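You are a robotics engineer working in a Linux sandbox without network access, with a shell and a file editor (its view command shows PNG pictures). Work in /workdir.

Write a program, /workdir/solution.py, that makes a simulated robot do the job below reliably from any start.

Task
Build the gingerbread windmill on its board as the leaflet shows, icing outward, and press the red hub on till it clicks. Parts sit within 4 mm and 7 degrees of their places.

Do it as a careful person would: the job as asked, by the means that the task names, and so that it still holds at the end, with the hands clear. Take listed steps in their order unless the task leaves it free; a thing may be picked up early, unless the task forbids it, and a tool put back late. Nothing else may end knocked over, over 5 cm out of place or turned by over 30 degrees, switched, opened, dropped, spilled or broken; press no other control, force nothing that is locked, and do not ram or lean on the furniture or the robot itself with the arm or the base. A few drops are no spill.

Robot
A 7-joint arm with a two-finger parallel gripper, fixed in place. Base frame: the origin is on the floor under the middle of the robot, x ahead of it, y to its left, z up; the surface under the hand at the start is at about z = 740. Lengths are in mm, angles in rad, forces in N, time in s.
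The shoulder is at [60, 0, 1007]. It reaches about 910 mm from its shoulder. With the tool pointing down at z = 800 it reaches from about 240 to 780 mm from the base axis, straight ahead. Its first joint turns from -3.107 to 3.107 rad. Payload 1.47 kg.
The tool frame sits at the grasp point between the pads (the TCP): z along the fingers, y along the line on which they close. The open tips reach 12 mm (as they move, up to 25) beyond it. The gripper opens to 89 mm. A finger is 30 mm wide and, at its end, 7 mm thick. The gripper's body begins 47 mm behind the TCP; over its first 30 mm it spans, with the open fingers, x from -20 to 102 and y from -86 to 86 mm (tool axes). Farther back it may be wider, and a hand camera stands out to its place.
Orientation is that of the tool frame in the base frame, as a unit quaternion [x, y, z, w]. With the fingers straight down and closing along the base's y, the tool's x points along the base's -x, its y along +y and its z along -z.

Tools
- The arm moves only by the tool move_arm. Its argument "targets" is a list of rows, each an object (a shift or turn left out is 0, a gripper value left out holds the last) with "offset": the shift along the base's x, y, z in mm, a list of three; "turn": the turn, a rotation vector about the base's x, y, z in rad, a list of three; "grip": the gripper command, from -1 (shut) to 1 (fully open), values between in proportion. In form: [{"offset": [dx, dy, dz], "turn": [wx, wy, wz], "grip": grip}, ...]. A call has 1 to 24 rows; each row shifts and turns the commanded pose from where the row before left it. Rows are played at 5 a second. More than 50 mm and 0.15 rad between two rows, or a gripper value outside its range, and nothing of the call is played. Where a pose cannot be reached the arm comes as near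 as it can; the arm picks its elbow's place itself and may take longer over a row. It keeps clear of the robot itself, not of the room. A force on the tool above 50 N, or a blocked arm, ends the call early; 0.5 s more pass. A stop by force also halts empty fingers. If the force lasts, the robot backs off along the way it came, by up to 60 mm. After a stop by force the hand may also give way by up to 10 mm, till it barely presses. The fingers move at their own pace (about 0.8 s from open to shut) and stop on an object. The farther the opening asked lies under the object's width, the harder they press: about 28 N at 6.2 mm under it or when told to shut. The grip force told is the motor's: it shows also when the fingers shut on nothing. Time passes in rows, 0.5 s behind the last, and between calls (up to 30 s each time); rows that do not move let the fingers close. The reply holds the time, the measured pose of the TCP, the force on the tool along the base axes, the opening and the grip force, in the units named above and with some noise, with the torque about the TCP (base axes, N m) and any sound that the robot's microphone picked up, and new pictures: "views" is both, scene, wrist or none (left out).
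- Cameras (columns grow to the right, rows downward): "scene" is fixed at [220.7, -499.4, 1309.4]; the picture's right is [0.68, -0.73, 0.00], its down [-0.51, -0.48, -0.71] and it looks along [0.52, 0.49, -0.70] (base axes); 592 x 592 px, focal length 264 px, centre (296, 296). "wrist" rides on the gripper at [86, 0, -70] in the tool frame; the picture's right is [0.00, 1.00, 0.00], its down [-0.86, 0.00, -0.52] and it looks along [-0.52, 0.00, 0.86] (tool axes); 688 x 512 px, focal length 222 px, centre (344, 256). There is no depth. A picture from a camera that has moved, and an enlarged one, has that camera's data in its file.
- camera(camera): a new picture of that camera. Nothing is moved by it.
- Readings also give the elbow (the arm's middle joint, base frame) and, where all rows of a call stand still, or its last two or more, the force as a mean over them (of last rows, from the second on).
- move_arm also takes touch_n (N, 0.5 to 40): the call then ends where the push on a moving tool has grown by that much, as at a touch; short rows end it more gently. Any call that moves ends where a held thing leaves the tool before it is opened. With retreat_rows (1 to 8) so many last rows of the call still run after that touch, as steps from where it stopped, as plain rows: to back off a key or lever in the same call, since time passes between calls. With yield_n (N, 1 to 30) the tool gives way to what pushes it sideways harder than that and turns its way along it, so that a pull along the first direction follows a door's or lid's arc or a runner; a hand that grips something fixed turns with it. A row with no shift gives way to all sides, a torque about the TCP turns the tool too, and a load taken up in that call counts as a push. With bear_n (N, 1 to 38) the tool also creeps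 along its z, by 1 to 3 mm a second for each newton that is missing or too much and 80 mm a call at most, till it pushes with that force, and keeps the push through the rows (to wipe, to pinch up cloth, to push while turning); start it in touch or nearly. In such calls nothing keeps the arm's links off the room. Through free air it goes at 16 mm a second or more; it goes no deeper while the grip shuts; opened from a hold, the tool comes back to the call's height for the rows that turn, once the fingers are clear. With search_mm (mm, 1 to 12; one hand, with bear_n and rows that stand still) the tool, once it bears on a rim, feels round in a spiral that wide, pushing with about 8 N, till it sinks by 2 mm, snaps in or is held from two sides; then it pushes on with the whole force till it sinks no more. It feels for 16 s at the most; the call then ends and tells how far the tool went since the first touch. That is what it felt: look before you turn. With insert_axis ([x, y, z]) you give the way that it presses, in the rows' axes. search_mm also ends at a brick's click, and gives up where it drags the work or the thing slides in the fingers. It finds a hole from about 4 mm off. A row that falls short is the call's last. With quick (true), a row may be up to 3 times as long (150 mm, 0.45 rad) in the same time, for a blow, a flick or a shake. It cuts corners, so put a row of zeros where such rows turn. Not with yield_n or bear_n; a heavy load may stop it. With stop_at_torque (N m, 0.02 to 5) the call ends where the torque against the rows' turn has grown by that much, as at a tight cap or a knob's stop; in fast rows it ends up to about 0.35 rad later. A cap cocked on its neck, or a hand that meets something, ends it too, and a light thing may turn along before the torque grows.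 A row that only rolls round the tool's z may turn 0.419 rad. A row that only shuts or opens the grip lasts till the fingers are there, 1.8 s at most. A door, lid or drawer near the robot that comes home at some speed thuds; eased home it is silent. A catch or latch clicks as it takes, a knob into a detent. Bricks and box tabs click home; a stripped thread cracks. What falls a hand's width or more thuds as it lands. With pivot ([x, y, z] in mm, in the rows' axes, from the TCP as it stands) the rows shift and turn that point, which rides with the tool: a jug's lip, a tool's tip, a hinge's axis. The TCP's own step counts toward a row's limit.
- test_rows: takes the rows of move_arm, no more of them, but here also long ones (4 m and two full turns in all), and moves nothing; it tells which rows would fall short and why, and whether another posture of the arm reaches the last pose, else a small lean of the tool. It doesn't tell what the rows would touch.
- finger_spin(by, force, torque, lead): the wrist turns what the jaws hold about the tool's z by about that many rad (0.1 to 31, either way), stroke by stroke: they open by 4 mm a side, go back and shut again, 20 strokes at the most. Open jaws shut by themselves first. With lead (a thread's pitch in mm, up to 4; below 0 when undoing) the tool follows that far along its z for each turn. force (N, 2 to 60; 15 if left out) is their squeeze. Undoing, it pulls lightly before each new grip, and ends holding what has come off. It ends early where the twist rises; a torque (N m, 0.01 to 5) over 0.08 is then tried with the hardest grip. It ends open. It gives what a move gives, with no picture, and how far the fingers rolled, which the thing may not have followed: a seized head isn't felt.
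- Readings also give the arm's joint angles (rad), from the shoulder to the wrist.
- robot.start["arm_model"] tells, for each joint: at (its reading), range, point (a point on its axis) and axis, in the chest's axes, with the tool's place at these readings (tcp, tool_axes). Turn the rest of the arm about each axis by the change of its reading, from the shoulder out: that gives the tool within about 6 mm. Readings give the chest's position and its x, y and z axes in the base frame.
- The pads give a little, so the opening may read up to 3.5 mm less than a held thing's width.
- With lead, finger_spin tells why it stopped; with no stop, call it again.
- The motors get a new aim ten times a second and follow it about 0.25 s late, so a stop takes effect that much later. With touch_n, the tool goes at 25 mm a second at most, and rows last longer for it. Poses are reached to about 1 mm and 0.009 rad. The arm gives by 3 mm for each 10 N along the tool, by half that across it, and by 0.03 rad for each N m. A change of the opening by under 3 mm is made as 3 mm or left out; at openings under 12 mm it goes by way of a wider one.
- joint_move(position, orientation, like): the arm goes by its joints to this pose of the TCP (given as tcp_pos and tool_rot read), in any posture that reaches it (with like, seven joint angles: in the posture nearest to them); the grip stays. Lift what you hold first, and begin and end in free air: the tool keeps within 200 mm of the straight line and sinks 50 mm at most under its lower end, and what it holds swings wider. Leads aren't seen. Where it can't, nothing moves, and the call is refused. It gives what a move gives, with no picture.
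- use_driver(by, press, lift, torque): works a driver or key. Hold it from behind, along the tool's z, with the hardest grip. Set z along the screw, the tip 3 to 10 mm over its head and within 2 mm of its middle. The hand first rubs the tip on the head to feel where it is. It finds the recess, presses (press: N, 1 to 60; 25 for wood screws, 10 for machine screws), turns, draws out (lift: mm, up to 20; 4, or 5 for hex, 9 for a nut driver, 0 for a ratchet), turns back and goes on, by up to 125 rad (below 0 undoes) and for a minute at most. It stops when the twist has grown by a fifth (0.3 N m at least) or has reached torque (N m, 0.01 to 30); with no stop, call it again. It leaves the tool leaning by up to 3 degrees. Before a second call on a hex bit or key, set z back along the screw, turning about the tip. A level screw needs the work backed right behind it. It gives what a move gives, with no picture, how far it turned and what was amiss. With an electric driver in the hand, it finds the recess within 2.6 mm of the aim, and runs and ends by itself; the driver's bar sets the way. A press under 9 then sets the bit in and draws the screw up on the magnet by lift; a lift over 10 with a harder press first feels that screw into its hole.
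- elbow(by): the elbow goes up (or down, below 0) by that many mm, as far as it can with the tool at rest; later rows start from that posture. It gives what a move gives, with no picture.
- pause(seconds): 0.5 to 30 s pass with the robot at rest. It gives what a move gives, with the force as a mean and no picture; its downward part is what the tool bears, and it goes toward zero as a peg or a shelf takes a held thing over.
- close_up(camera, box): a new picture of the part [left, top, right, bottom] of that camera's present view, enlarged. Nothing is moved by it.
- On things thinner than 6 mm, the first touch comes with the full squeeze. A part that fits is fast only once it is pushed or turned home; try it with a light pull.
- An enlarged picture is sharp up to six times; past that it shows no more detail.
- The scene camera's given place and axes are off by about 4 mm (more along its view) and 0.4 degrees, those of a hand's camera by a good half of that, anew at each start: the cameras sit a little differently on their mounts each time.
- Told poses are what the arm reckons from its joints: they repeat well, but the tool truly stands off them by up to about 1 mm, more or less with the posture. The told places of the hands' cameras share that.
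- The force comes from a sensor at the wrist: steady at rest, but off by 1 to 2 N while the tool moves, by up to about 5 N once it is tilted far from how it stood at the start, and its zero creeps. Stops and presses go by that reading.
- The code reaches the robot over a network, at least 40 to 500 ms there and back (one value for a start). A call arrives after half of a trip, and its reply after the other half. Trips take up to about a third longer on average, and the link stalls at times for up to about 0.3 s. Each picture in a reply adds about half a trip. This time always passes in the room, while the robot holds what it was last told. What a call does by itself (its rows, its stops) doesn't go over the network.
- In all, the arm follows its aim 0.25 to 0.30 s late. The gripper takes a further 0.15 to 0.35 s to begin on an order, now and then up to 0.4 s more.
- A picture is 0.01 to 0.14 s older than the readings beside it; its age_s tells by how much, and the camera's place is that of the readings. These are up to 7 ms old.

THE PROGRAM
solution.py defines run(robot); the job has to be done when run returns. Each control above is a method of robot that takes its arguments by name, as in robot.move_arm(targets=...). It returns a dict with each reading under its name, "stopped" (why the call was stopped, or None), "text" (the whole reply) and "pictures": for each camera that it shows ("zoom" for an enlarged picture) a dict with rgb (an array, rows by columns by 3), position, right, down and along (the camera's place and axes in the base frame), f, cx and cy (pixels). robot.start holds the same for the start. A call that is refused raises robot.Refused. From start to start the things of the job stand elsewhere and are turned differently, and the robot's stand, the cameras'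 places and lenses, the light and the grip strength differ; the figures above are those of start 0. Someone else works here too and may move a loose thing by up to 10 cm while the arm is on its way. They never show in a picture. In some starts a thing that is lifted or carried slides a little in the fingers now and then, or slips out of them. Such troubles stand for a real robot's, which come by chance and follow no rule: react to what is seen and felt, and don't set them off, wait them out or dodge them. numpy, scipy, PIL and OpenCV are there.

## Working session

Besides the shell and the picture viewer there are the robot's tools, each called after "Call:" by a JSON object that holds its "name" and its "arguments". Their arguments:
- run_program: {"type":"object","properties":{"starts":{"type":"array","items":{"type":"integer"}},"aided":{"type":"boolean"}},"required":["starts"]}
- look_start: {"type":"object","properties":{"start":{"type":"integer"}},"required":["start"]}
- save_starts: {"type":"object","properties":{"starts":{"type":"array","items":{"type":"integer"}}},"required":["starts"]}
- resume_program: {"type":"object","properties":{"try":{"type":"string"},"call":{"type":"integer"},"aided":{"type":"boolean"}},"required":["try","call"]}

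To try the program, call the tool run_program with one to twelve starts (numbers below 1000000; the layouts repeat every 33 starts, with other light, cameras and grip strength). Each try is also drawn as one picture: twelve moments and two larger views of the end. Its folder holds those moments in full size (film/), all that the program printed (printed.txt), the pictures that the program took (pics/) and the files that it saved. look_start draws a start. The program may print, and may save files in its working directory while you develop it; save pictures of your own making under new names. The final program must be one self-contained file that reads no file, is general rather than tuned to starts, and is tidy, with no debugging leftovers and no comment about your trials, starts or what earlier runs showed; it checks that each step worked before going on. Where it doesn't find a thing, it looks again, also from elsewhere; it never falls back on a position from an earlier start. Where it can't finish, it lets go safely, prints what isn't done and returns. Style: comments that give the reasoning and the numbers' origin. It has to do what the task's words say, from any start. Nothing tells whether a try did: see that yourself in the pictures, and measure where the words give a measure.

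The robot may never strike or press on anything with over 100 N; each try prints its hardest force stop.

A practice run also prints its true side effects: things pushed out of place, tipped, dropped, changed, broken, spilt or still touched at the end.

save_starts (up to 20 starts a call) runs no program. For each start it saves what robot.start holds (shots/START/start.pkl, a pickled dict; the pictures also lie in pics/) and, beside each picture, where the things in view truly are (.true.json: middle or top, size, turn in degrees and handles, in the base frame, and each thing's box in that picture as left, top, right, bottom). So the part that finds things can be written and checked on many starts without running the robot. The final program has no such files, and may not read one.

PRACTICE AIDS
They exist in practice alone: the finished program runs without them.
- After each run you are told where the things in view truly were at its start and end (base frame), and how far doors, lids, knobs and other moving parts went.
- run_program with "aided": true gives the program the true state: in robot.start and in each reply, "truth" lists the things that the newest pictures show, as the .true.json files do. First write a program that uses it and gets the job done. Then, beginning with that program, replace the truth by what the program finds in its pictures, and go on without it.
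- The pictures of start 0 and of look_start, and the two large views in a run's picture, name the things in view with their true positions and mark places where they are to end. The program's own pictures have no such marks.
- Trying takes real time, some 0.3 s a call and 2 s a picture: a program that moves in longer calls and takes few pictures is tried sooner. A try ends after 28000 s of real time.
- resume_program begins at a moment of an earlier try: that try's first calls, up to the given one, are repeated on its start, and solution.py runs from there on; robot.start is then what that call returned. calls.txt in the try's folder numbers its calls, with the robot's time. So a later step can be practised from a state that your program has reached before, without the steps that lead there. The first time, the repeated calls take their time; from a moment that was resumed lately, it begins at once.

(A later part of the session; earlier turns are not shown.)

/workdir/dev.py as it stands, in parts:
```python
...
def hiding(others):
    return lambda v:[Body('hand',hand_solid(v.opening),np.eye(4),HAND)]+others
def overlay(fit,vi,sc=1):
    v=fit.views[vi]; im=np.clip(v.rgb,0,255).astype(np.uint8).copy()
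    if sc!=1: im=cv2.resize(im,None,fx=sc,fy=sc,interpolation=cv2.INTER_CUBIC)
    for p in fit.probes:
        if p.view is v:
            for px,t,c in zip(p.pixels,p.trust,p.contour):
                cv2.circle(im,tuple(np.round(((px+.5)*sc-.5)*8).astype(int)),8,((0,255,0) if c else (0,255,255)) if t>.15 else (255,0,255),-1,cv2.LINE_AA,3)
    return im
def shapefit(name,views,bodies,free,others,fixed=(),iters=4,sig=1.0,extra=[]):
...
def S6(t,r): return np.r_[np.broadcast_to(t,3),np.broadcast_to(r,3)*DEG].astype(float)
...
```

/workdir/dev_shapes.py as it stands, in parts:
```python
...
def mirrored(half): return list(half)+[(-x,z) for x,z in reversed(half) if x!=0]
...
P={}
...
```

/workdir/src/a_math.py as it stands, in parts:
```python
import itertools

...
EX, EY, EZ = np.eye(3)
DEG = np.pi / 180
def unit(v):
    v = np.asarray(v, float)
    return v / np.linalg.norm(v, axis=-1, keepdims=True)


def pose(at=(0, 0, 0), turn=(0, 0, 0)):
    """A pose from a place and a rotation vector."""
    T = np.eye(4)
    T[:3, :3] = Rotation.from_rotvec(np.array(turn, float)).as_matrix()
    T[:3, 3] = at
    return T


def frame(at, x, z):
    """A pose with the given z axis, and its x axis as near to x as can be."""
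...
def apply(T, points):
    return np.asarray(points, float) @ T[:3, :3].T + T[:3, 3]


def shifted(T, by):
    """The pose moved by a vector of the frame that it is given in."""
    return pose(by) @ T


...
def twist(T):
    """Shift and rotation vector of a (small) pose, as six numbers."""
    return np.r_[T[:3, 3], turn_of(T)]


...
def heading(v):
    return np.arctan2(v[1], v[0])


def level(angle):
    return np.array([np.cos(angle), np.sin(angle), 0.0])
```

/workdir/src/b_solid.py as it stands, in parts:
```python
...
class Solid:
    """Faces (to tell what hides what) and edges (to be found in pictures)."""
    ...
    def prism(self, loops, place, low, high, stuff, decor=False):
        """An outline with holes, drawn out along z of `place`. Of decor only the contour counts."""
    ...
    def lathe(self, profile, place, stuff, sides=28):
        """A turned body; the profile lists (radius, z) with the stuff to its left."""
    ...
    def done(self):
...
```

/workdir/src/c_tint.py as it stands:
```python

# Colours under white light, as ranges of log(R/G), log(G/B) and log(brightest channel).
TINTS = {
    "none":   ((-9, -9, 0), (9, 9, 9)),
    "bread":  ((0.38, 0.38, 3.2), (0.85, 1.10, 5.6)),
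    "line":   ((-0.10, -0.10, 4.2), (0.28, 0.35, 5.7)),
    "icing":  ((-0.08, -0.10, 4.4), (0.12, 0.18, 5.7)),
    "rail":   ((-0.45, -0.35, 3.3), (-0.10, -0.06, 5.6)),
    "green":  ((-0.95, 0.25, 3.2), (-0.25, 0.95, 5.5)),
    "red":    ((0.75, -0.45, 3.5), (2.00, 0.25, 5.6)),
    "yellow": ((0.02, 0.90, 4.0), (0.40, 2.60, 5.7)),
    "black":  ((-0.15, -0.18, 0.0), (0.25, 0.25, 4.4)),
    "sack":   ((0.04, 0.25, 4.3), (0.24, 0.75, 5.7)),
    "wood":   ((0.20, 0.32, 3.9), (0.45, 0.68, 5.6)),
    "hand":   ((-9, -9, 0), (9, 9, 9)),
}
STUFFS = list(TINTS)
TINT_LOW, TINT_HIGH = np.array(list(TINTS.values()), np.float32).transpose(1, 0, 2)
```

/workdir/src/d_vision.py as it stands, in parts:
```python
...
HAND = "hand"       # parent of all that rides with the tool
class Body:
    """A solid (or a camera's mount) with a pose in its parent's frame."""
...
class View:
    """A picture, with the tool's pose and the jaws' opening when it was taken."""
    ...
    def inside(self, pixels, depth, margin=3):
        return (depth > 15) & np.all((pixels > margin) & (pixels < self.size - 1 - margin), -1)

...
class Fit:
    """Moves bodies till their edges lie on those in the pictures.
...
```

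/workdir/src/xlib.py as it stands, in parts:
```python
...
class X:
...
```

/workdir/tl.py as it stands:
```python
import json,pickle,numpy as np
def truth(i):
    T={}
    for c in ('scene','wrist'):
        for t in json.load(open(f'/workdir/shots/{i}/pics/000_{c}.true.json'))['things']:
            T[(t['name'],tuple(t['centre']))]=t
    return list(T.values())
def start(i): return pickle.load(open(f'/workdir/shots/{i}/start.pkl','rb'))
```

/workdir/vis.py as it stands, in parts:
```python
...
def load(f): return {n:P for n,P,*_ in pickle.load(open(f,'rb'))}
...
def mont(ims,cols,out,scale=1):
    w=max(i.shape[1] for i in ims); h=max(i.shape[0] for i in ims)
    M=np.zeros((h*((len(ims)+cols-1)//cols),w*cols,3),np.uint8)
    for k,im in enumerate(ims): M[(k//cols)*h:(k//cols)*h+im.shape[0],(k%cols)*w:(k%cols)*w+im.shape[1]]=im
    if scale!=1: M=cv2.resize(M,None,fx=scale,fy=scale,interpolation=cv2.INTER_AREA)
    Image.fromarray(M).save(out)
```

View /workdir/v/a.png

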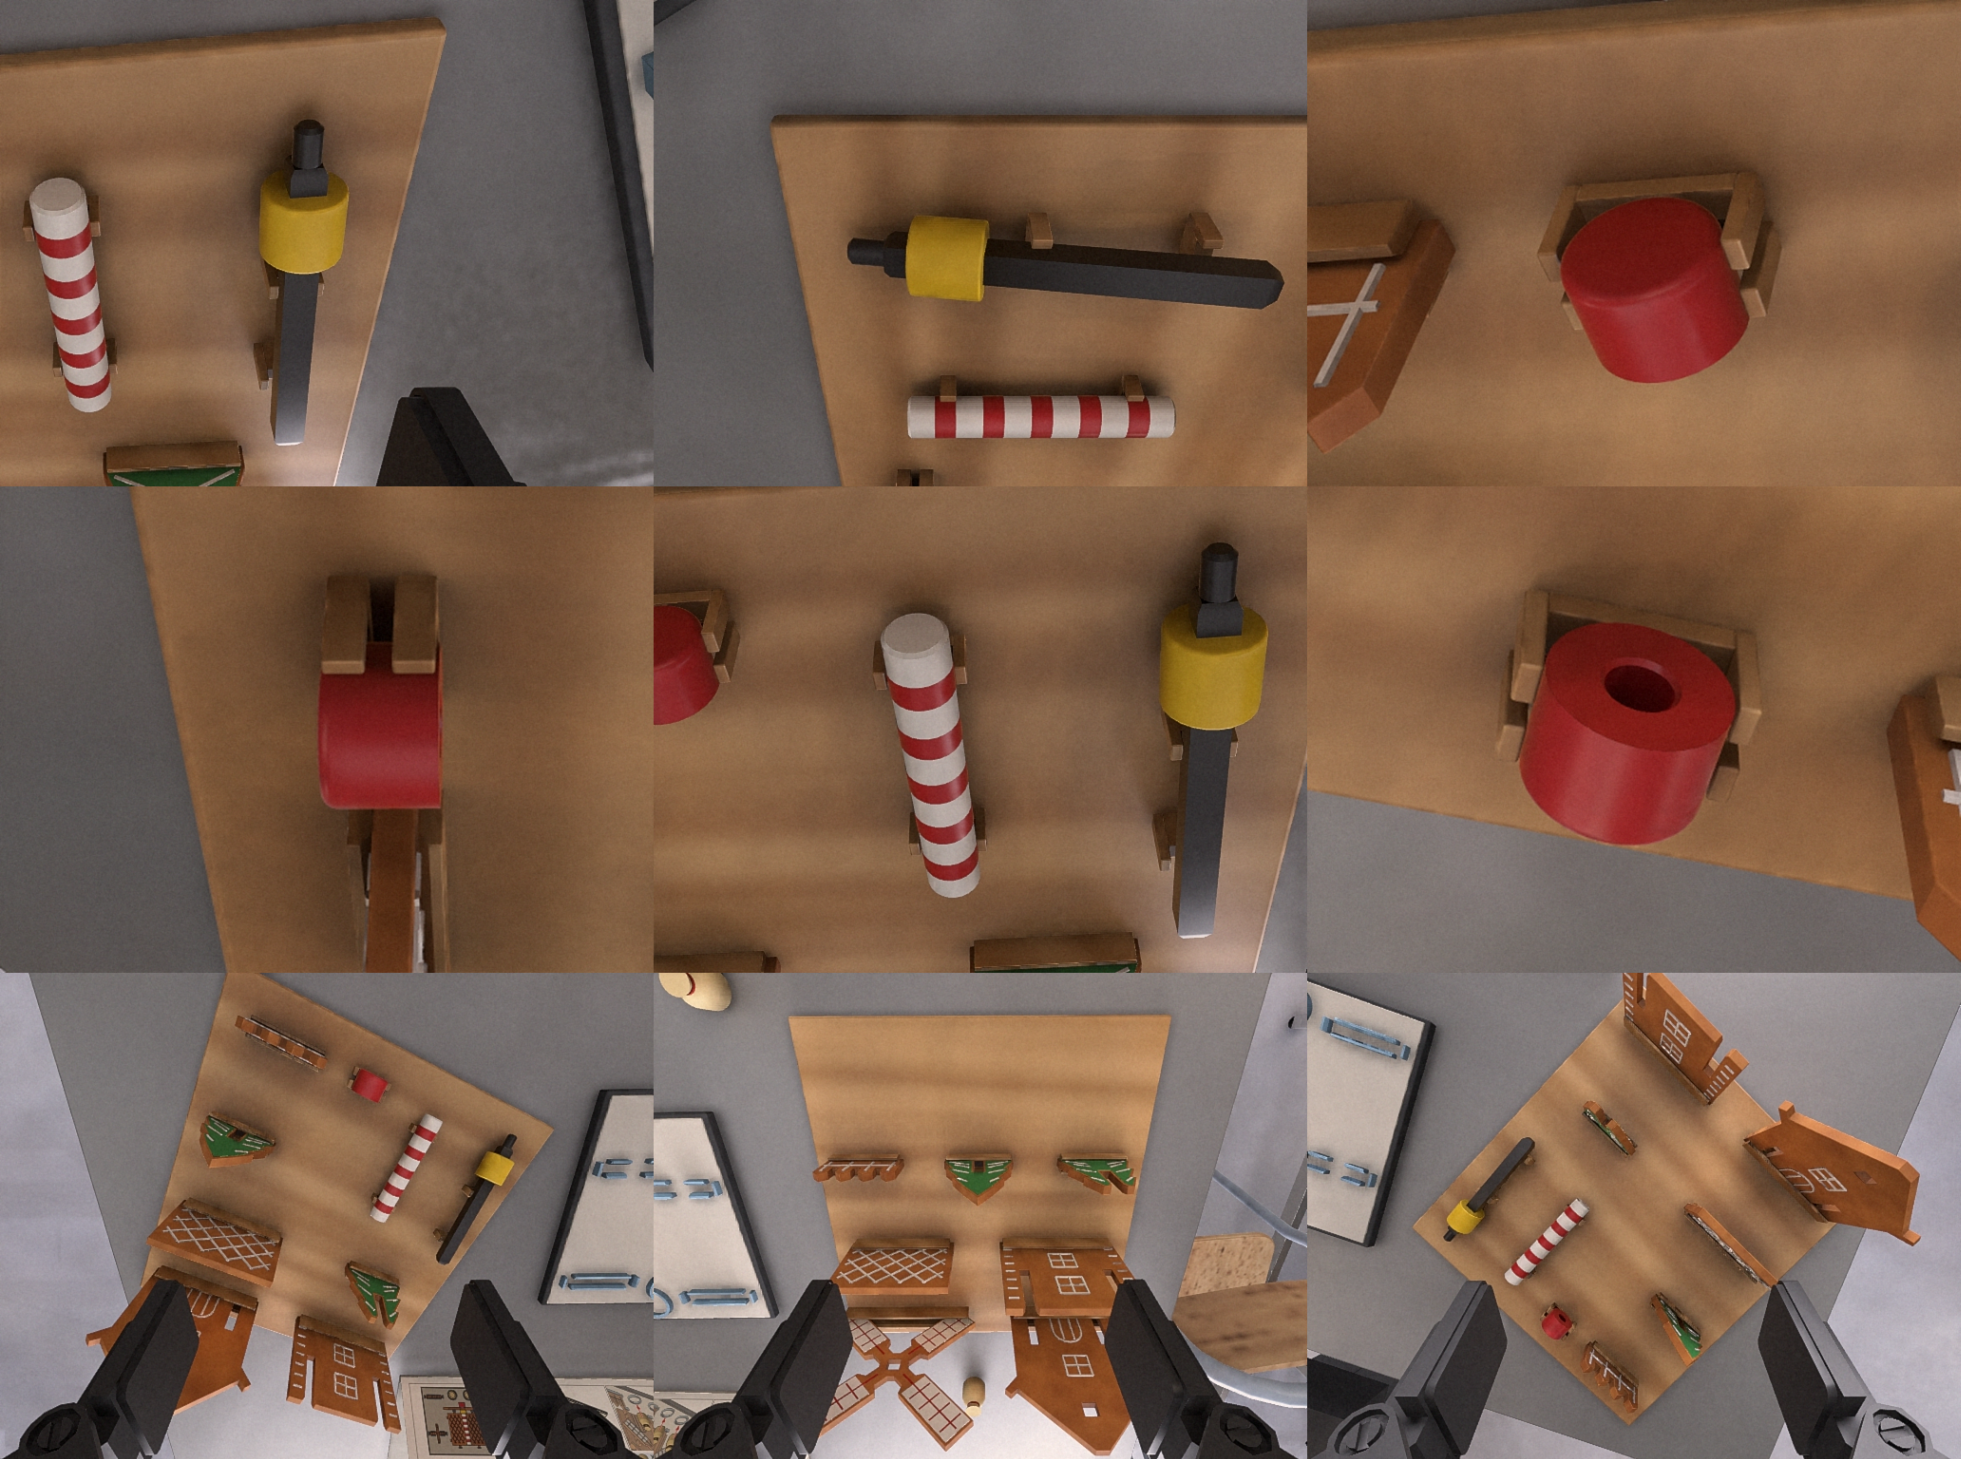

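```bash
cd /workdir; cat m2.py; cat > m4.py <<'E'
from dev import *
A=pickle.load(open('runs/006_start0/L.pkl','rb'))+pickle.load(open('runs/009_start0/L.pkl','rb'))
mp,w,P0=pickle.load(open('cal0.pkl','rb'))
mount=Body('mount',None,mp,HAND)
V={a[0]:View(a[1],mount,None,89,w) for a in A}
T=pose((0,0,0),EZ*-114*DEG); T[:3,3]=np.array([610,-320,748])-T[:3,:3]@[-75.5,127,0]
def cradle(p):
    s=Solid()
    for y in (p['y0'],p['y1']):
        s.prism([mirrored([(p['o'],0),(p['o'],p['H']),(p['i'],p['H']),(p['i'],p['f'])])],pose((0,y,0))@UPRIGHT,-p['t'],p['t'],'wood')
    return s.done()
ims=[]
for name,at,keys,pp in (('hub',(17.7,-113,16.5),['hub_150','hub_66','hub_-114','hub_100','hubhole'],dict(y0=-12.5,y1=-3.5,o=15.5,i=12.5,H=14,f=4,t=3)),('stick',(-42,-71,12),['candy_150','candy_66','candy_-114','candy_100'],dict(y0=-35,y1=35,o=11.5,i=8.5,H=11,f=4,t=3))):
    b=Body(name,globals()[name](P[name]),T@pose(at)); vs=[V[k] for k in keys]
    f=Fit(vs,[b],{b:S6((3,3,2),(1,.01,3))},hiding([])); print(name,twist(inv(T)@b.place),f.support[b])
    c=b.place.copy(); c=frame((c[0,3],c[1,3],748),c[:3,0],EZ); P['cradle']=pp
    cb=Body('c',cradle(pp),c)
    f=shapefit('cradle',vs,[cb],{cb:S6(.3,.3)},[b],sig=1.5); ims+=[overlay(f,0),overlay(f,1)]
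mont(ims,2,'v/a.png',.9)
E
python3 m4.py
```

```text
from dev import *
A=pickle.load(open('runs/006_start0/L.pkl','rb'))
mp,w,PP=pickle.load(open('cal0.pkl','rb'))
mount=Body('mount',None,mp,HAND)
V={a[0]:View(a[1],mount,None,89,w) for a in A}
Rz=pose(turn=EZ*-114*DEG)
ax=Body('axle',axle(P['axle']),pose((440,-205,766))@Rz@pose(turn=EX*.1)@pose((0,-24,0)))
st=Body('stick',stick(P['stick']),pose((413,-269,760))@Rz)
hb=Body('hub',hub(P['hub']),pose((343,-303,764))@Rz@pose((0,8,0)))
ims=[]
for b,k,fx in ((ax,'axle',()),(st,'candy',()),(hb,'hub',())):
    vs=[v for n,v in V.items() if n.startswith(k)]
    fr={b:S6(2,(2,1 if b is ax else .01,1.5))}
    f=Fit(vs,[b],fr,hiding([])); 
    f=shapefit(b.name,vs,[b],fr,[],fixed=fx,sig=2,iters=5); print(f.support[b]); d=twist(inv(Rz)@b.place); print(b.place[:3,3],d[3:]/DEG)
    ims+=[overlay(f,i) for i in (1,3)]
mont(ims,3,'v/a.png',.85)
hub [  17.53 -114.5    16.7     0.01    0.      0.  ] 0.7160554536463438Traceback (most recent call last):
  File "/workdir/m4.py", line 18, in <module>
    f=shapefit('cradle',vs,[cb],{cb:S6(.3,.3)},[b],sig=1.5); ims+=[overlay(f,0),overlay(f,1)]
  File "/workdir/dev.py", line 24, in shapefit
    build=globals()[name]; p=P[name]; keys=[k for k in p if k not in fixed]; p0=np.array([p[k] for k in keys],float)
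          ~~~~~~~~~^^^^^^
KeyError: 'cradle'
```

View /workdir/v/a.png

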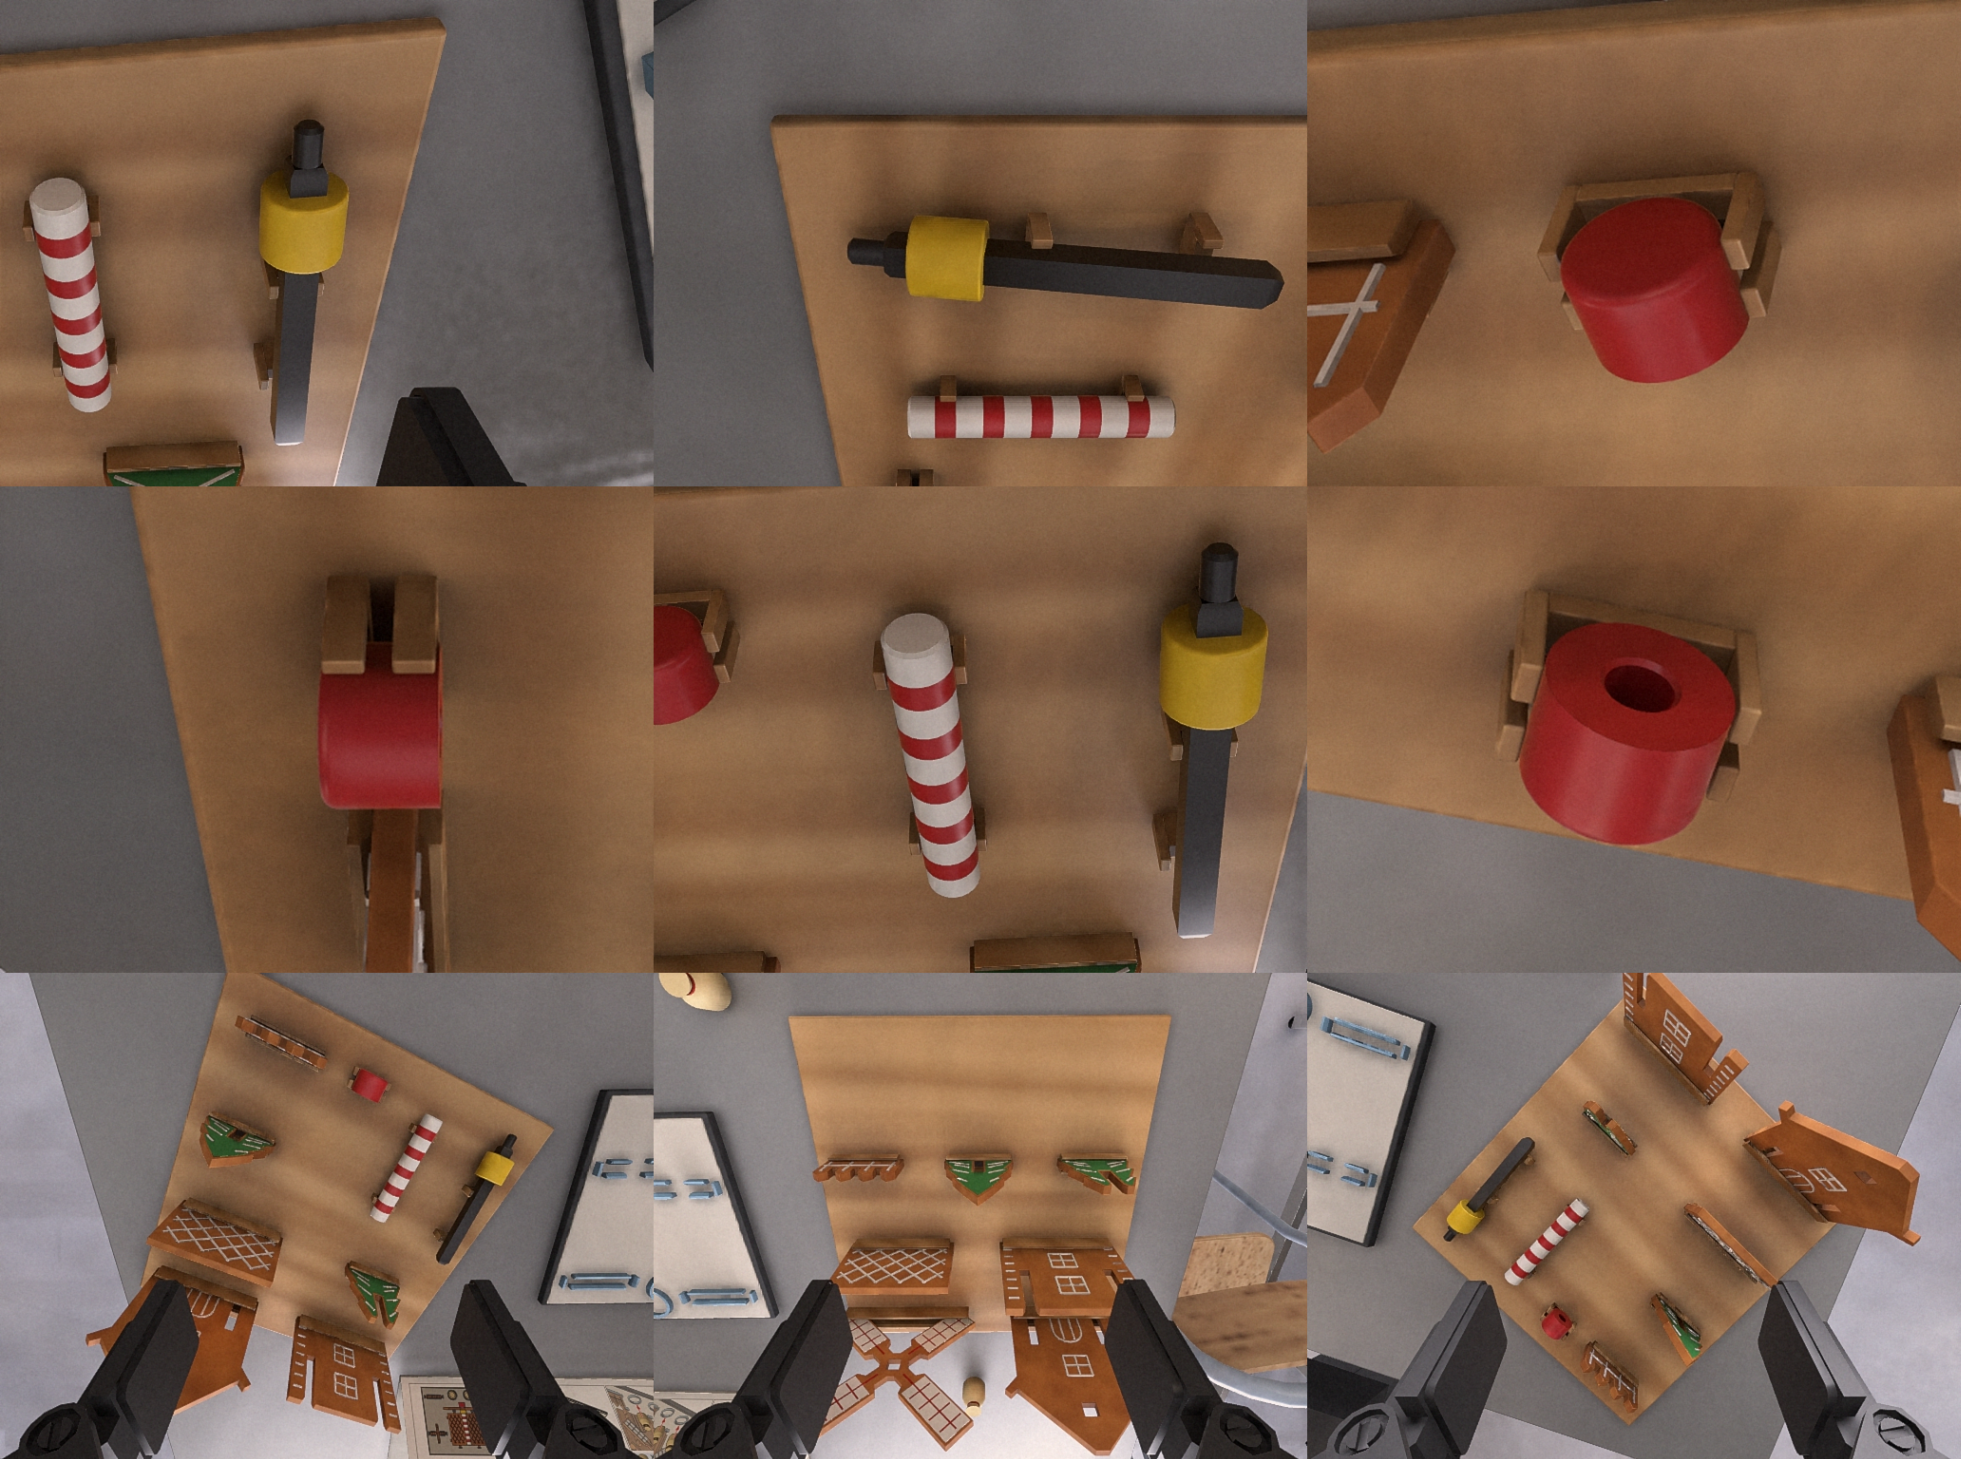

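```bash
cd /workdir; sed -i 's/^ims=\[\]/import dev; dev.cradle=cradle; ims=[]/' m4.py; sed -i 's/mont(ims,2,.v\/a.png.,.9)/mont(ims,4,"v\/a.png",.6)/' m4.py; python3 m4.py
```

```text
hub [  17.53 -114.5    16.7     0.01    0.      0.  ] 0.7160554536463438
cradle y0=-12.83(0.3) y1=-2.89(0.3) o=15.28 i=12.52 H=16.06 f=3.87(0.3) t=2.95
stick [-42.25 -72.3   12.62  -0.     0.    -0.  ] 0.8350386806166384
cradle y0=-35.10(0.3) y1=35.01(0.3) o=11.10 i=8.41 H=11.71(0.3) f=3.94(1.1) t=2.87
```

```bash
cd /workdir
cat > src/e_kit.py <<'E'

# ------------------------------------------------------------------- the kit
# Sizes were measured on the kit's parts, to about 0.2 mm. A biscuit has its x along its
# width and its z upward from its foot, and its iced face looks toward -y.

HALF = 3.5          # half a biscuit's thickness
SLOT = 4.25         # half a slot's width; its mouth is 2 mm wider a side over the last 4 mm
RIDGE = 118.4       # height of the gables' axle holes
COLLAR, STUB, PIN = 20.75, 29.6, 40.8       # where these end, from the collar's rear face


def mirrored(half):
    return list(half) + [(-x, z) for x, z in reversed(half) if x]


def square(half, z=0):
    return mirrored([(half, z - half), (half, z + half)])


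def biscuit(*loops):
    return Solid().prism(loops, UPRIGHT, -HALF, HALF, "bread")


def coat(solid, loop, stuff, height=0.3, sides=(1, -1)):
    for side in sides:
        solid.prism([loop], UPRIGHT, *sorted((side * HALF, side * (HALF + height))), stuff, decor=True)


def pipe(solid, points, sides=(1,), stuff="line", width=1.5, overrun=0.7):
    """Piped icing along a line of points, 0.9 mm high."""
    points = np.array(points, float)
    for a, b in zip(points, points[1:]):
        along = unit(b - a)
        a, b, across = a - along * overrun, b + along * overrun, along[::-1] * (-1, 1) * width / 2
        coat(solid, [a - across, b - across, b + across, a + across], stuff, 0.9, sides)


def window(solid, z):
    for k in (-11, 0, 11):
        pipe(solid, [(k, z - 11), (k, z + 11)])
        pipe(solid, [(-11, z + k), (11, z + k)])


def slot(x, mouth, root):
    """Outline of a slot, from its mouth at the greater x to its mouth at the lesser x."""
    throat = mouth + 4 * np.sign(root - mouth)
    side = [(SLOT + 2, mouth), (SLOT, throat), (SLOT, root)]
    return [(x + dx, z) for dx, z in mirrored(side)]


def make_wall():
    solid = biscuit(mirrored([(55, 0), (55, 100)] + slot(36, 100, 49)))
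    window(solid, 35)
    window(solid, 72)
    for z, side in itertools.product(range(16, 90, 12), (1, -1)):
        pipe(solid, [(44 * side, z), (52 * side, z)])
    return solid


def make_gable():
    side = [(55, 0), (55, 86), (66.4, 99.5), (61.7, 104.2), (56.2, 98.2), (4.5, 150)]
    solid = biscuit(mirrored(slot(34, 0, 50.5)[::-1] + side), square(6, RIDGE))
    window(solid, 76)
    pipe(solid, [(14, 4)] + [level(a)[:2] * 14 + (0, 34) for a in np.linspace(0, np.pi, 9)] + [(-14, 4)])
    for x in (5, -5):
        pipe(solid, [(x, 4), (x, 43)])
    return solid


def make_roof():
    solid = biscuit(mirrored([(50, 0), (50, 74)]))
    for x, side in itertools.product(range(-60, 61, 20), (1, -1)):
        pipe(solid, [(side * (x + z), 37 + z) for z in (max(-31, -44 - x), min(31, 44 - x))], overrun=0)
    return solid


def make_tree(forked):
    side = [(30, 0), (30, 10), (22, 30), (27, 30), (16, 52), (20, 52)]
    half = side + [(11, 72)] + slot(0, 72, 37.4)[:3] if forked else slot(0, 0, 38.5)[2::-1] + side + [(0, 92)]
    outline = np.array(mirrored(half), float)
    solid = biscuit(outline)
    inward = unit(np.roll(outline, -1, 0) - outline)[:, ::-1] * (-1, 1)
    before = np.roll(inward, 1, 0)
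    coat(solid, outline + 1.4 * (inward + before) / (1 + np.sum(inward * before, 1))[:, None], "green")
    for (z, x, low), sign in itertools.product(((20, 25, 12), (28, 20, 20), (42, 21, 34), (63, 15, 55)), (1, -1)):
        pipe(solid, [(8 * sign, z), (x * sign, low)], (1, -1), width=1.3, overrun=0)
    return solid


def make_fence():
    solid = biscuit(mirrored([(33, 0), (33, 36), (27, 43), (21, 36), (21, 26), (15, 26), (15, 36), (9, 43),
                              (3, 36), (3, 26)]))
    for line in [[(x, 11), (x, 36)] for x in (-27, -9, 9, 27)] + [[(-30, 20.3), (30, 20.3)]]:
        pipe(solid, line, (1, -1), overrun=0)
    return solid


def make_sail():
    """The sail cross has its origin in its hole, and stands as an X."""
    turns = [pose(turn=EZ * a)[:2, :2].T for a in np.pi / 4 + np.arange(4) * np.pi / 2]
    arm = np.array(mirrored([(7, 11.4), (7, 24), (14, 28), (14, 90)]))
    solid = biscuit(np.vstack([arm @ turn for turn in turns]), square(6))
    for turn in turns:
        coat(solid, np.array(mirrored([(12, 31), (12, 88)])) @ turn, "icing")
        for line in [[(0, 16), (0, 87)]] + [[(-11, r), (11, r)] for r in (40, 53, 66, 79)]:
            pipe(solid, np.array(line) @ turn, (1, -1), "red", width=1.3, overrun=0)
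    return solid


def make_axle():
    """The axle has its origin on the collar's rear face; its tail runs along +y."""
    solid, root = Solid(), np.sqrt(2)
    for profile in ([(0, -86), (2.8, -86), (5, -82.3), (5, 0)], [(5, COLLAR), (5, STUB - 2), (3.9, STUB), (0, STUB)]):
        solid.lathe([(r * root, z) for r, z in profile], UPRIGHT @ pose(turn=EZ * np.pi / 4), "black", 4)
    solid.lathe([(0, 0), (12, 0), (12, COLLAR), (0, COLLAR)], UPRIGHT, "yellow")
    return solid.lathe([(3.9, STUB), (3.9, PIN - 1), (2.9, PIN), (0, PIN)], UPRIGHT, "black", 16)


def make_hub():
    """The hub has its origin in the mouth of its hole, which opens toward +y."""
    return Solid().lathe([(0, 10), (4.6, 10), (4.6, 0), (12, 0), (12, 14.8), (10.8, 16), (0, 16)], UPRIGHT, "red")


def make_stick():
    solid = Solid()
    ends = [-50] + [18 * k + side for k in range(-2, 3) for side in (-4, 4)] + [50]
    for k, (a, b) in enumerate(zip(ends, ends[1:])):
        solid.lathe([(0, a), (8, a), (8, b), (0, b)], UPRIGHT, "red" if k % 2 else "icing", 20)
    return solid


def make_sack():
    return Solid().lathe([(0, 0), (12.7, 0), (14.1, 3.2), (14.1, 20), (10.9, 27), (6.9, 32.7), (9.6, 38), (0, 38)],
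                         FLAT, "sack", 20)


def make_board():
    """The board has its origin in the middle of its top; the sacks' rings lie toward -y, its front."""
    solid = Solid().box((-150, 150), (-110, 110), (-13, -3.2), "black").box((-146, 146), (-106, 106), (-3.2, 0), "icing")

    def rails(x, y, angle, half_length, apart):
        for way in (angle, angle + np.pi):
            section = [(apart, 0), (apart + 4, 0), (apart + 4, 7), (apart + 1.75, 7), (apart, 4.4)]
            solid.prism([section], frame((x, y, 0), level(way + np.pi / 2), level(way)), -half_length, half_length, "rail")

    for side in (1, -1):
        for x, y, angle, pieces, half_length, stops in ((34, 30, np.pi / 2, [0], 24, 55.8),
                                                       (108, 45, 0, [-17, 17], 9, 30.8), (103, -75, 0, [0], 28, 33.8)):
            rails(side * x, y, angle + np.pi / 2, 6, stops)
            for along in pieces:
                rails(side * x + along, y, angle, half_length, 4.15)
        solid.lathe([(15.4, 0), (18.6, 0), (18.6, 4.75), (15.4, 4.75), (15.4, 0)], pose((side * 30, -82, 0)), "rail")
    return solid


SOLIDS = {name: solid.done() for name, solid in dict(
    wall=make_wall(), gable=make_gable(), roof=make_roof(), fork=make_tree(True), point=make_tree(False),
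    fence=make_fence(), sail=make_sail(), axle=make_axle(), hub=make_hub(), stick=make_stick(), sack=make_sack(),
    board=make_board()).items()}

# How the kit is packed: what each of its two trays holds, and where from the middle of the tray's top.
PACKING = (
    dict(gable=(-87.5, 127), sail=(78, 127), wall=(-74.5, 42), roof=(75.5, 42), fork=(-99.5, -43), point=(0.5, -43),
         fence=(100.5, -43)),
    dict(gable=(79.5, 127), wall=(-75.5, 127), roof=(79.5, 42), fork=(-70.5, 42), point=(99.5, -43), fence=(89.5, -123),
         hub=(17.5, -114.5), stick=(-42, -72), axle=(-112, -95.5)))
# Height and pitch of a part's origin in its rack; the axle's heavy collar tips it.
RESTING = dict(sail=(73.5, 0), hub=(16.3, 0), stick=(12.2, 0), axle=(15, 8.8 * DEG))
# Biscuits stand in grooves (half length, height), round parts lie in two cradles (their y, half gap, height).
GROOVES = dict(wall=(52, 17), gable=(52, 17), roof=(47, 17), sail=(70, 17), fork=(27, 12), point=(27, 12), fence=(30, 12))
CRADLES = dict(hub=((-12.9, -2.9), 12.5, 16), stick=((-35, 35), 8.4, 12), axle=((15, 60), 5.5, 17))


def make_tray(packing):
    solid = Solid().box((-145, 145), (-156, 156), (-8, 0), "wood")
    for kind, (x, y) in packing.items():
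        if kind in GROOVES:
            half, height = GROOVES[kind]
            for rail in ((-9, -SLOT), (SLOT, 9)):
                solid.box((-half, half), rail, (0, height), "wood", pose((x, y, 0)))
        else:
            places, inner, height = CRADLES[kind]
            for along in places:
                outline = mirrored([(inner + 2.8, 0), (inner + 2.8, height), (inner, height), (inner, 4)])
                solid.prism([outline], pose((x, y + along, 0)) @ UPRIGHT, -3, 3, "wood")
    return solid.done()


TRAYS = [make_tray(packing) for packing in PACKING]
# The leaflet has its origin under the middle of its lower edge, and leans back toward +y on a prop.
LEAFLET = Solid().prism([[(0, 0), (140, 265), (220, 0)]], frame((0, 0, 0), EY, EX), -207, 207, "icing").done()
E
cat > src/f_arm.py <<'E'

# ------------------------------------------------------------- hand and arm

def reach_of_tips(opening):
    """How far the tips stand beyond the TCP: the fingers swing outward and back as they open."""
    return float(np.interp(opening, (20, 45, 70, 89), (25, 23.5, 18, 12)))


@functools.lru_cache(maxsize=None)
def hand_boxes(opening):
    """The hand as boxes (pose in the tool frame, half sizes), the two pads first."""
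    def box(x, y, z):
        low, high = np.sort([x, y, z], 1).T
        return pose((low + high) / 2), (high - low) / 2

    def link(a, b, half_width):
        a, b = np.r_[0, a], np.r_[0, b]
        return frame((a + b) / 2, EX, b - a), np.array([half_width, 7, np.linalg.norm(b - a) / 2 + 5])

    inner, tip = opening / 2, reach_of_tips(opening)
    boxes = [box((-15, 15), (side * inner, side * (inner + 7)), (tip - 38, tip)) for side in (1, -1)]
    for side in (1, -1):
        knuckle = (side * (inner + 11), tip - 45)
        boxes += [box((-8, 8), (side * inner, side * (inner + 13.5)), (tip - 40, tip - 8)),
                  link(knuckle, (side * (inner + 37), tip - 68), 8), link(knuckle, (side * 14, -58), 14),
                  link((side * (inner + 37), tip - 68), (side * 40, -78), 8)]
    boxes += [box((-21, 27), (-51, 51), (-110, -47)), box((-42, 42), (-45, 45), (-170, -100)),
              box((-58, -20), (-16, 16), (-120, -78)), box((30, 80), (-10, 10), (-130, -90)),
              box((68, 108), (-24, 24), (-105, -61))]
    return np.array([T for T, _ in boxes]), np.array([half for _, half in boxes])


@functools.lru_cache(maxsize=None)
def hand_solid(opening):
    """The hand as it hides things from its own camera (which is its last box)."""
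    solid = Solid()
    for T, half in list(zip(*hand_boxes(opening)))[:-4]:
        solid.box(*np.c_[-half, half], "hand", T)
    return solid.done()


def box_distance(places, halves, points):
    """The least distance from any of the points to any of the boxes; below 0 inside."""
    if len(points) == 0:
        return np.inf
    beyond = np.abs((points - places[:, None, :3, 3]) @ places[:, :3, :3]) - halves[:, None]
    return float(np.min(np.linalg.norm(np.maximum(beyond, 0), axis=-1) + np.minimum(beyond.max(-1), 0)))


class Arm:
    """The arm's kinematics, for many postures at once."""

    MARGIN = 0.12       # rad that are kept from the joints' limits
    STRETCH = 0.50      # the least bend of the elbow joint; the arm is fully stretched at about 0.39

    def __init__(self, start):
        model, chest = start["arm_model"], frame(start["chest position"], *np.array(start["chest axes"])[[0, 2]])
        self.at = np.array(model["at"])
        self.low, self.high = (np.array(model["range"]) + (self.MARGIN, -self.MARGIN)).T
        self.low[3] = self.STRETCH
        self.points, self.axes = apply(chest, model["point"]), unit(model["axis"]) @ chest[:3, :3].T
        self.tool = chest @ frame(model["tcp"], *np.array(model["tool_axes"])[[0, 2]])
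        self.cross = np.cross(np.eye(3), self.axes[:, None])
        self.shoulder = self.points[0]

    def forward(self, q):
        """The tool's pose, and a point and the direction of each joint's axis."""
        angle = (q - self.at)[..., None, None]
        turns = np.eye(3) + np.sin(angle) * self.cross + (1 - np.cos(angle)) * (self.cross @ self.cross)
        T = np.tile(np.eye(4), (len(q), 1, 1))
        points, axes = np.empty((2, len(q), 7, 3))
        for k, point in enumerate(self.points):
            R = T[:, :3, :3]
            points[:, k], axes[:, k] = R @ point + T[:, :3, 3], R @ self.axes[k]
            T[:, :3, :3] = R @ turns[:, k]
            T[:, :3, 3] = points[:, k] - T[:, :3, :3] @ point
        return T @ self.tool, points, axes

    def follow(self, goals, q, rounds=30):
        """Postures near q that reach the goals, and which of them do (damped least squares)."""
        q, busy = np.clip(q, self.low, self.high), np.arange(len(q))
        for _ in range(rounds):
            T, points, axes = self.forward(q[busy])
            turn = Rotation.from_matrix(goals[busy, :3, :3] @ T[:, :3, :3].transpose(0, 2, 1)).as_rotvec()
            error = np.c_[(goals[busy, :3, 3] - T[:, :3, 3]) / 300, turn]
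            size = np.linalg.norm(error, axis=1)
            J = np.concatenate([np.cross(axes, T[:, None, :3, 3] - points) / 300, axes], 2)
            pull = (J @ error[..., None])[..., 0]
            J[((q[busy] <= self.low) & (pull < 0)) | ((q[busy] >= self.high) & (pull > 0))] = 0
            damping = np.eye(6) * (1e-4 + 0.05 * size ** 2)[:, None, None]
            step = (J @ np.linalg.solve(J.transpose(0, 2, 1) @ J + damping, error[..., None]))[..., 0]
            step *= np.minimum(1, 0.5 / (np.abs(step).max(1) + 1e-9))[:, None]
            q[busy] = np.clip(q[busy] + step, self.low, self.high)
            busy = busy[size > 1e-3]
            if len(busy) == 0:
                break
        return q, ~np.isin(np.arange(len(q)), busy)

    def strain(self, q):
        """How awkward postures are: elbow off to the side, arm stretched, joints near their limits."""
        near_limit = np.maximum(0.45 - np.minimum(q - self.low, self.high - q), 0)
        straight_wrist = np.maximum(0.5 - np.abs(q[:, 5] + 0.2), 0)
        return (0.5 * q[:, 2] ** 2 + 0.1 * q[:, 4] ** 2 + np.sum(near_limit ** 2 * (5, 5, 5, 10, 5, 5, 10), 1)
                + 3 * straight_wrist ** 2)

    def postures(self, goals):
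        """The easiest posture for each goal, out of several beginnings, and its strain (inf: out of reach)."""
        best, strain = np.zeros((len(goals), 7)), np.full(len(goals), np.inf)
        wrist = goals[:, :3, 3] - 250 * goals[:, :3, 2] - self.shoulder
        bearing = np.arctan2(wrist[:, 1], wrist[:, 0])
        roll = (bearing - np.arctan2(goals[:, 1, 0], goals[:, 0, 0]) + np.pi) % (2 * np.pi) - np.pi
        for swing, other_way in ((0, 0), (0, 1), (0.7, 0), (-0.7, 0)):
            q = np.tile([0, 0.2, swing, 1.4, 0, 1.2, 0], (len(goals), 1))
            q[:, 0], q[:, 6] = bearing - 0.5 * swing, roll - other_way * 2 * np.pi * np.sign(roll)
            todo = np.flatnonzero((strain > 0.4) & (np.linalg.norm(wrist, axis=1) < 760))
            if len(todo):
                q, reached = self.follow(goals[todo], q[todo])
                better = reached & (self.strain(q) < strain[todo])
                best[todo[better]], strain[todo[better]] = q[better], self.strain(q)[better]
        return best, strain
E
sed -i 's/^import itertools/import functools\nimport itertools/' src/a_math.py
cat > lib.py <<'E'
import glob,pickle,time,os
for _f in sorted(glob.glob('/workdir/src/[a-w]_*.py')): exec(compile(open(_f).read(),_f,'exec'))
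np.set_printoptions(precision=2,suppress=True,linewidth=170)
from tl import truth,start
from vis import mont
def true_layout(i):
    T=truth(i); g=lambda n:[t for t in T if n in t['name']]
    b=g('windmill board')[0]; B=pose((*b['centre'][:2],754),EZ*b['yaw']*DEG)
    gs=sorted(g('gable'),key=lambda t:-heading(t['centre']))
    trays=[pose((*t['centre'][:2],748),EZ*t['yaw']*DEG)@pose((-PACKING[k]['gable'][0],-PACKING[k]['gable'][1],0)) for k,t in enumerate(gs)]
    return B,trays,g('sack')
E
cat > r1.py <<'E'
from lib import *
arm=Arm(start(0))
# stretch
for q4 in (0.2,.3,.39,.45,.5,.6,.7):
    T,P_,A=arm.forward(np.array([[0,0,0,q4,0,1,0.]])); print(q4,np.linalg.norm(P_[0,4]-P_[0,1]))
def grasps(pts):
    G=[];I=[]
    for th in np.arange(-75,76,15):
        for fl in (1,-1):
            for (x,z) in pts:
                G.append(pose((x,0,z),EY*th*DEG)@frame((0,0,0),EX*fl,-EZ)); I.append((th,fl,x,z))
    return np.array(G),I
G,I=grasps([(0,135),(30,110),(-30,110),(45,85),(-45,85)])
for i in range(33):
    B,tr,_=true_layout(i); t=time.time()
    def st(T,ups): return np.max([arm.postures(np.array([shifted(T,EZ*u)@g for g in G]))[1] for u in ups],0)
    pk=[st(tr[k]@pose((*PACKING[k]['gable'],0)),(0,25)) for k in (0,1)]
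    pl=[st(B@pose((0,y,0),EZ*a),(0,106)) for y,a in ((-6,0),(66,np.pi))]
    pen=np.array([(th/45)**2*.5 for th,*_ in I])
    out=[]
    for k in (0,1):
        for j in (0,1):
            c=pk[k]+pl[j]+pen; m=c.argmin(); out.append('%s%s %.1f %d'%('AB'[k],'fb'[j],c[m],I[m][0]))
    print(i,out,'pick %.1f %.1f place %.1f %.1f'%(pk[0].min(),pk[1].min(),pl[0].min(),pl[1].min()))
print(time.time()-t)
E
python3 r1.py
```

```text
0.2 645.5248223036159
0.3 647.9400739101127
0.39 648.738680594552
0.45 648.5463349880374
0.5 647.943218761289
0.6 645.5311039838892
0.7 641.5167016230182
0 ['Af 0.0 0', 'Ab 0.1 0', 'Bf 0.0 0', 'Bb 0.0 0'] pick 0.0 0.0 place 0.0 0.0
1 ['Af 0.3 30', 'Ab 0.8 30', 'Bf 0.0 0', 'Bb 0.0 0'] pick 0.0 0.0 place 0.0 0.0
2 ['Af inf -75', 'Ab 0.5 30', 'Bf 0.7 -30', 'Bb inf -75'] pick 0.0 0.1 place 0.0 0.0
3 ['Af 0.4 30', 'Ab 1.2 30', 'Bf 0.0 0', 'Bb 0.0 0'] pick 0.0 0.0 place 0.0 0.0
4 ['Af 0.0 0', 'Ab 0.0 0', 'Bf 0.6 -30', 'Bb 0.6 -30'] pick 0.0 0.1 place 0.0 0.0
5 ['Af 0.1 15', 'Ab 0.1 0', 'Bf 0.9 -30', 'Bb 0.6 -30'] pick 0.0 0.1 place 0.0 0.0
6 ['Af 0.0 0', 'Ab 0.0 0', 'Bf 0.0 0', 'Bb 0.0 0'] pick 0.0 0.0 place 0.0 0.0
7 ['Af 0.6 45', 'Ab 0.6 45', 'Bf 0.1 -15', 'Bb 0.1 -15'] pick 0.1 0.0 place 0.0 0.0
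8 ['Af 3.1 60', 'Ab 3.1 60', 'Bf 0.2 -15', 'Bb 0.2 -15'] pick 2.1 0.0 place 0.0 0.0
9 ['Af 1.9 45', 'Ab 0.7 30', 'Bf 1.3 -45', 'Bb inf -75'] pick 0.0 0.2 place 0.0 0.0
10 ['Af 0.0 0', 'Ab 0.0 0', 'Bf 0.0 0', 'Bb 0.0 0'] pick 0.0 0.0 place 0.0 0.0
11 ['Af 0.0 0', 'Ab 0.0 0', 'Bf 0.2 -15', 'Bb 0.1 -15'] pick 0.0 0.0 place 0.0 0.0
12 ['Af 0.0 0', 'Ab 0.0 0', 'Bf 0.1 -15', 'Bb 0.1 -15'] pick 0.0 0.0 place 0.0 0.0
13 ['Af 0.0 0', 'Ab 0.0 0', 'Bf 0.0 0', 'Bb 0.0 0'] pick 0.0 0.0 place 0.0 0.0
14 ['Af 0.3 30', 'Ab 0.3 30', 'Bf 0.3 -30', 'Bb 0.3 -30'] pick 0.0 0.0 place 0.0 0.0
15 ['Af 0.1 15', 'Ab 0.4 15', 'Bf 0.0 0', 'Bb 0.0 0'] pick 0.0 0.0 place 0.0 0.0
16 ['Af 0.4 15', 'Ab 0.4 15', 'Bf 0.0 0', 'Bb 0.0 0'] pick 0.0 0.0 place 0.0 0.0
17 ['Af 0.1 0', 'Ab 0.0 0', 'Bf 0.2 0', 'Bb 0.0 0'] pick 0.0 0.0 place 0.0 0.0
18 ['Af 0.0 0', 'Ab 0.0 0', 'Bf 0.1 -15', 'Bb 0.1 -15'] pick 0.0 0.0 place 0.0 0.0
19 ['Af 0.0 0', 'Ab 0.0 0', 'Bf 0.3 -30', 'Bb 0.3 -30'] pick 0.0 0.0 place 0.0 0.0
20 ['Af 0.0 0', 'Ab 0.0 0', 'Bf 0.1 -15', 'Bb 0.1 -15'] pick 0.0 0.0 place 0.0 0.0
21 ['Af 0.0 0', 'Ab 0.0 0', 'Bf 0.0 0', 'Bb 0.0 0'] pick 0.0 0.0 place 0.0 0.0
22 ['Af 0.0 0', 'Ab 0.0 0', 'Bf 0.7 -30', 'Bb 0.8 -45'] pick 0.0 0.1 place 0.0 0.0
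23 ['Af 0.1 15', 'Ab 0.1 15', 'Bf 0.6 -30', 'Bb 0.6 -30'] pick 0.0 0.1 place 0.0 0.0
24 ['Af 0.0 0', 'Ab 0.0 0', 'Bf 0.1 -15', 'Bb 0.1 -15'] pick 0.0 0.0 place 0.0 0.0
25 ['Af 2.2 45', 'Ab inf -75', 'Bf 0.3 -30', 'Bb inf -75'] pick 0.1 0.0 place 0.0 inf
26 ['Af 0.0 0', 'Ab 0.0 0', 'Bf 0.0 0', 'Bb 0.0 0'] pick 0.0 0.0 place 0.0 0.0
27 ['Af 0.1 15', 'Ab 0.1 15', 'Bf 1.1 -45', 'Bb 1.1 -45'] pick 0.0 0.2 place 0.0 0.0
28 ['Af 0.0 0', 'Ab 0.0 0', 'Bf 0.2 -15', 'Bb 0.4 -15'] pick 0.0 0.0 place 0.0 0.0
29 ['Af 0.0 0', 'Ab 0.0 0', 'Bf 0.0 0', 'Bb 0.0 0'] pick 0.0 0.0 place 0.0 0.0
30 ['Af 0.1 15', 'Ab 0.1 15', 'Bf 2.1 -60', 'Bb inf -75'] pick 0.0 0.8 place 0.0 0.0
31 ['Af 0.0 0', 'Ab 0.1 15', 'Bf 0.0 0', 'Bb 0.1 -15'] pick 0.0 0.0 place 0.0 0.0
32 ['Af inf -75', 'Ab 1.5 60', 'Bf 0.5 -30', 'Bb 0.7 -15'] pick 0.2 0.0 place 0.0 0.0
0.28930020332336426
```

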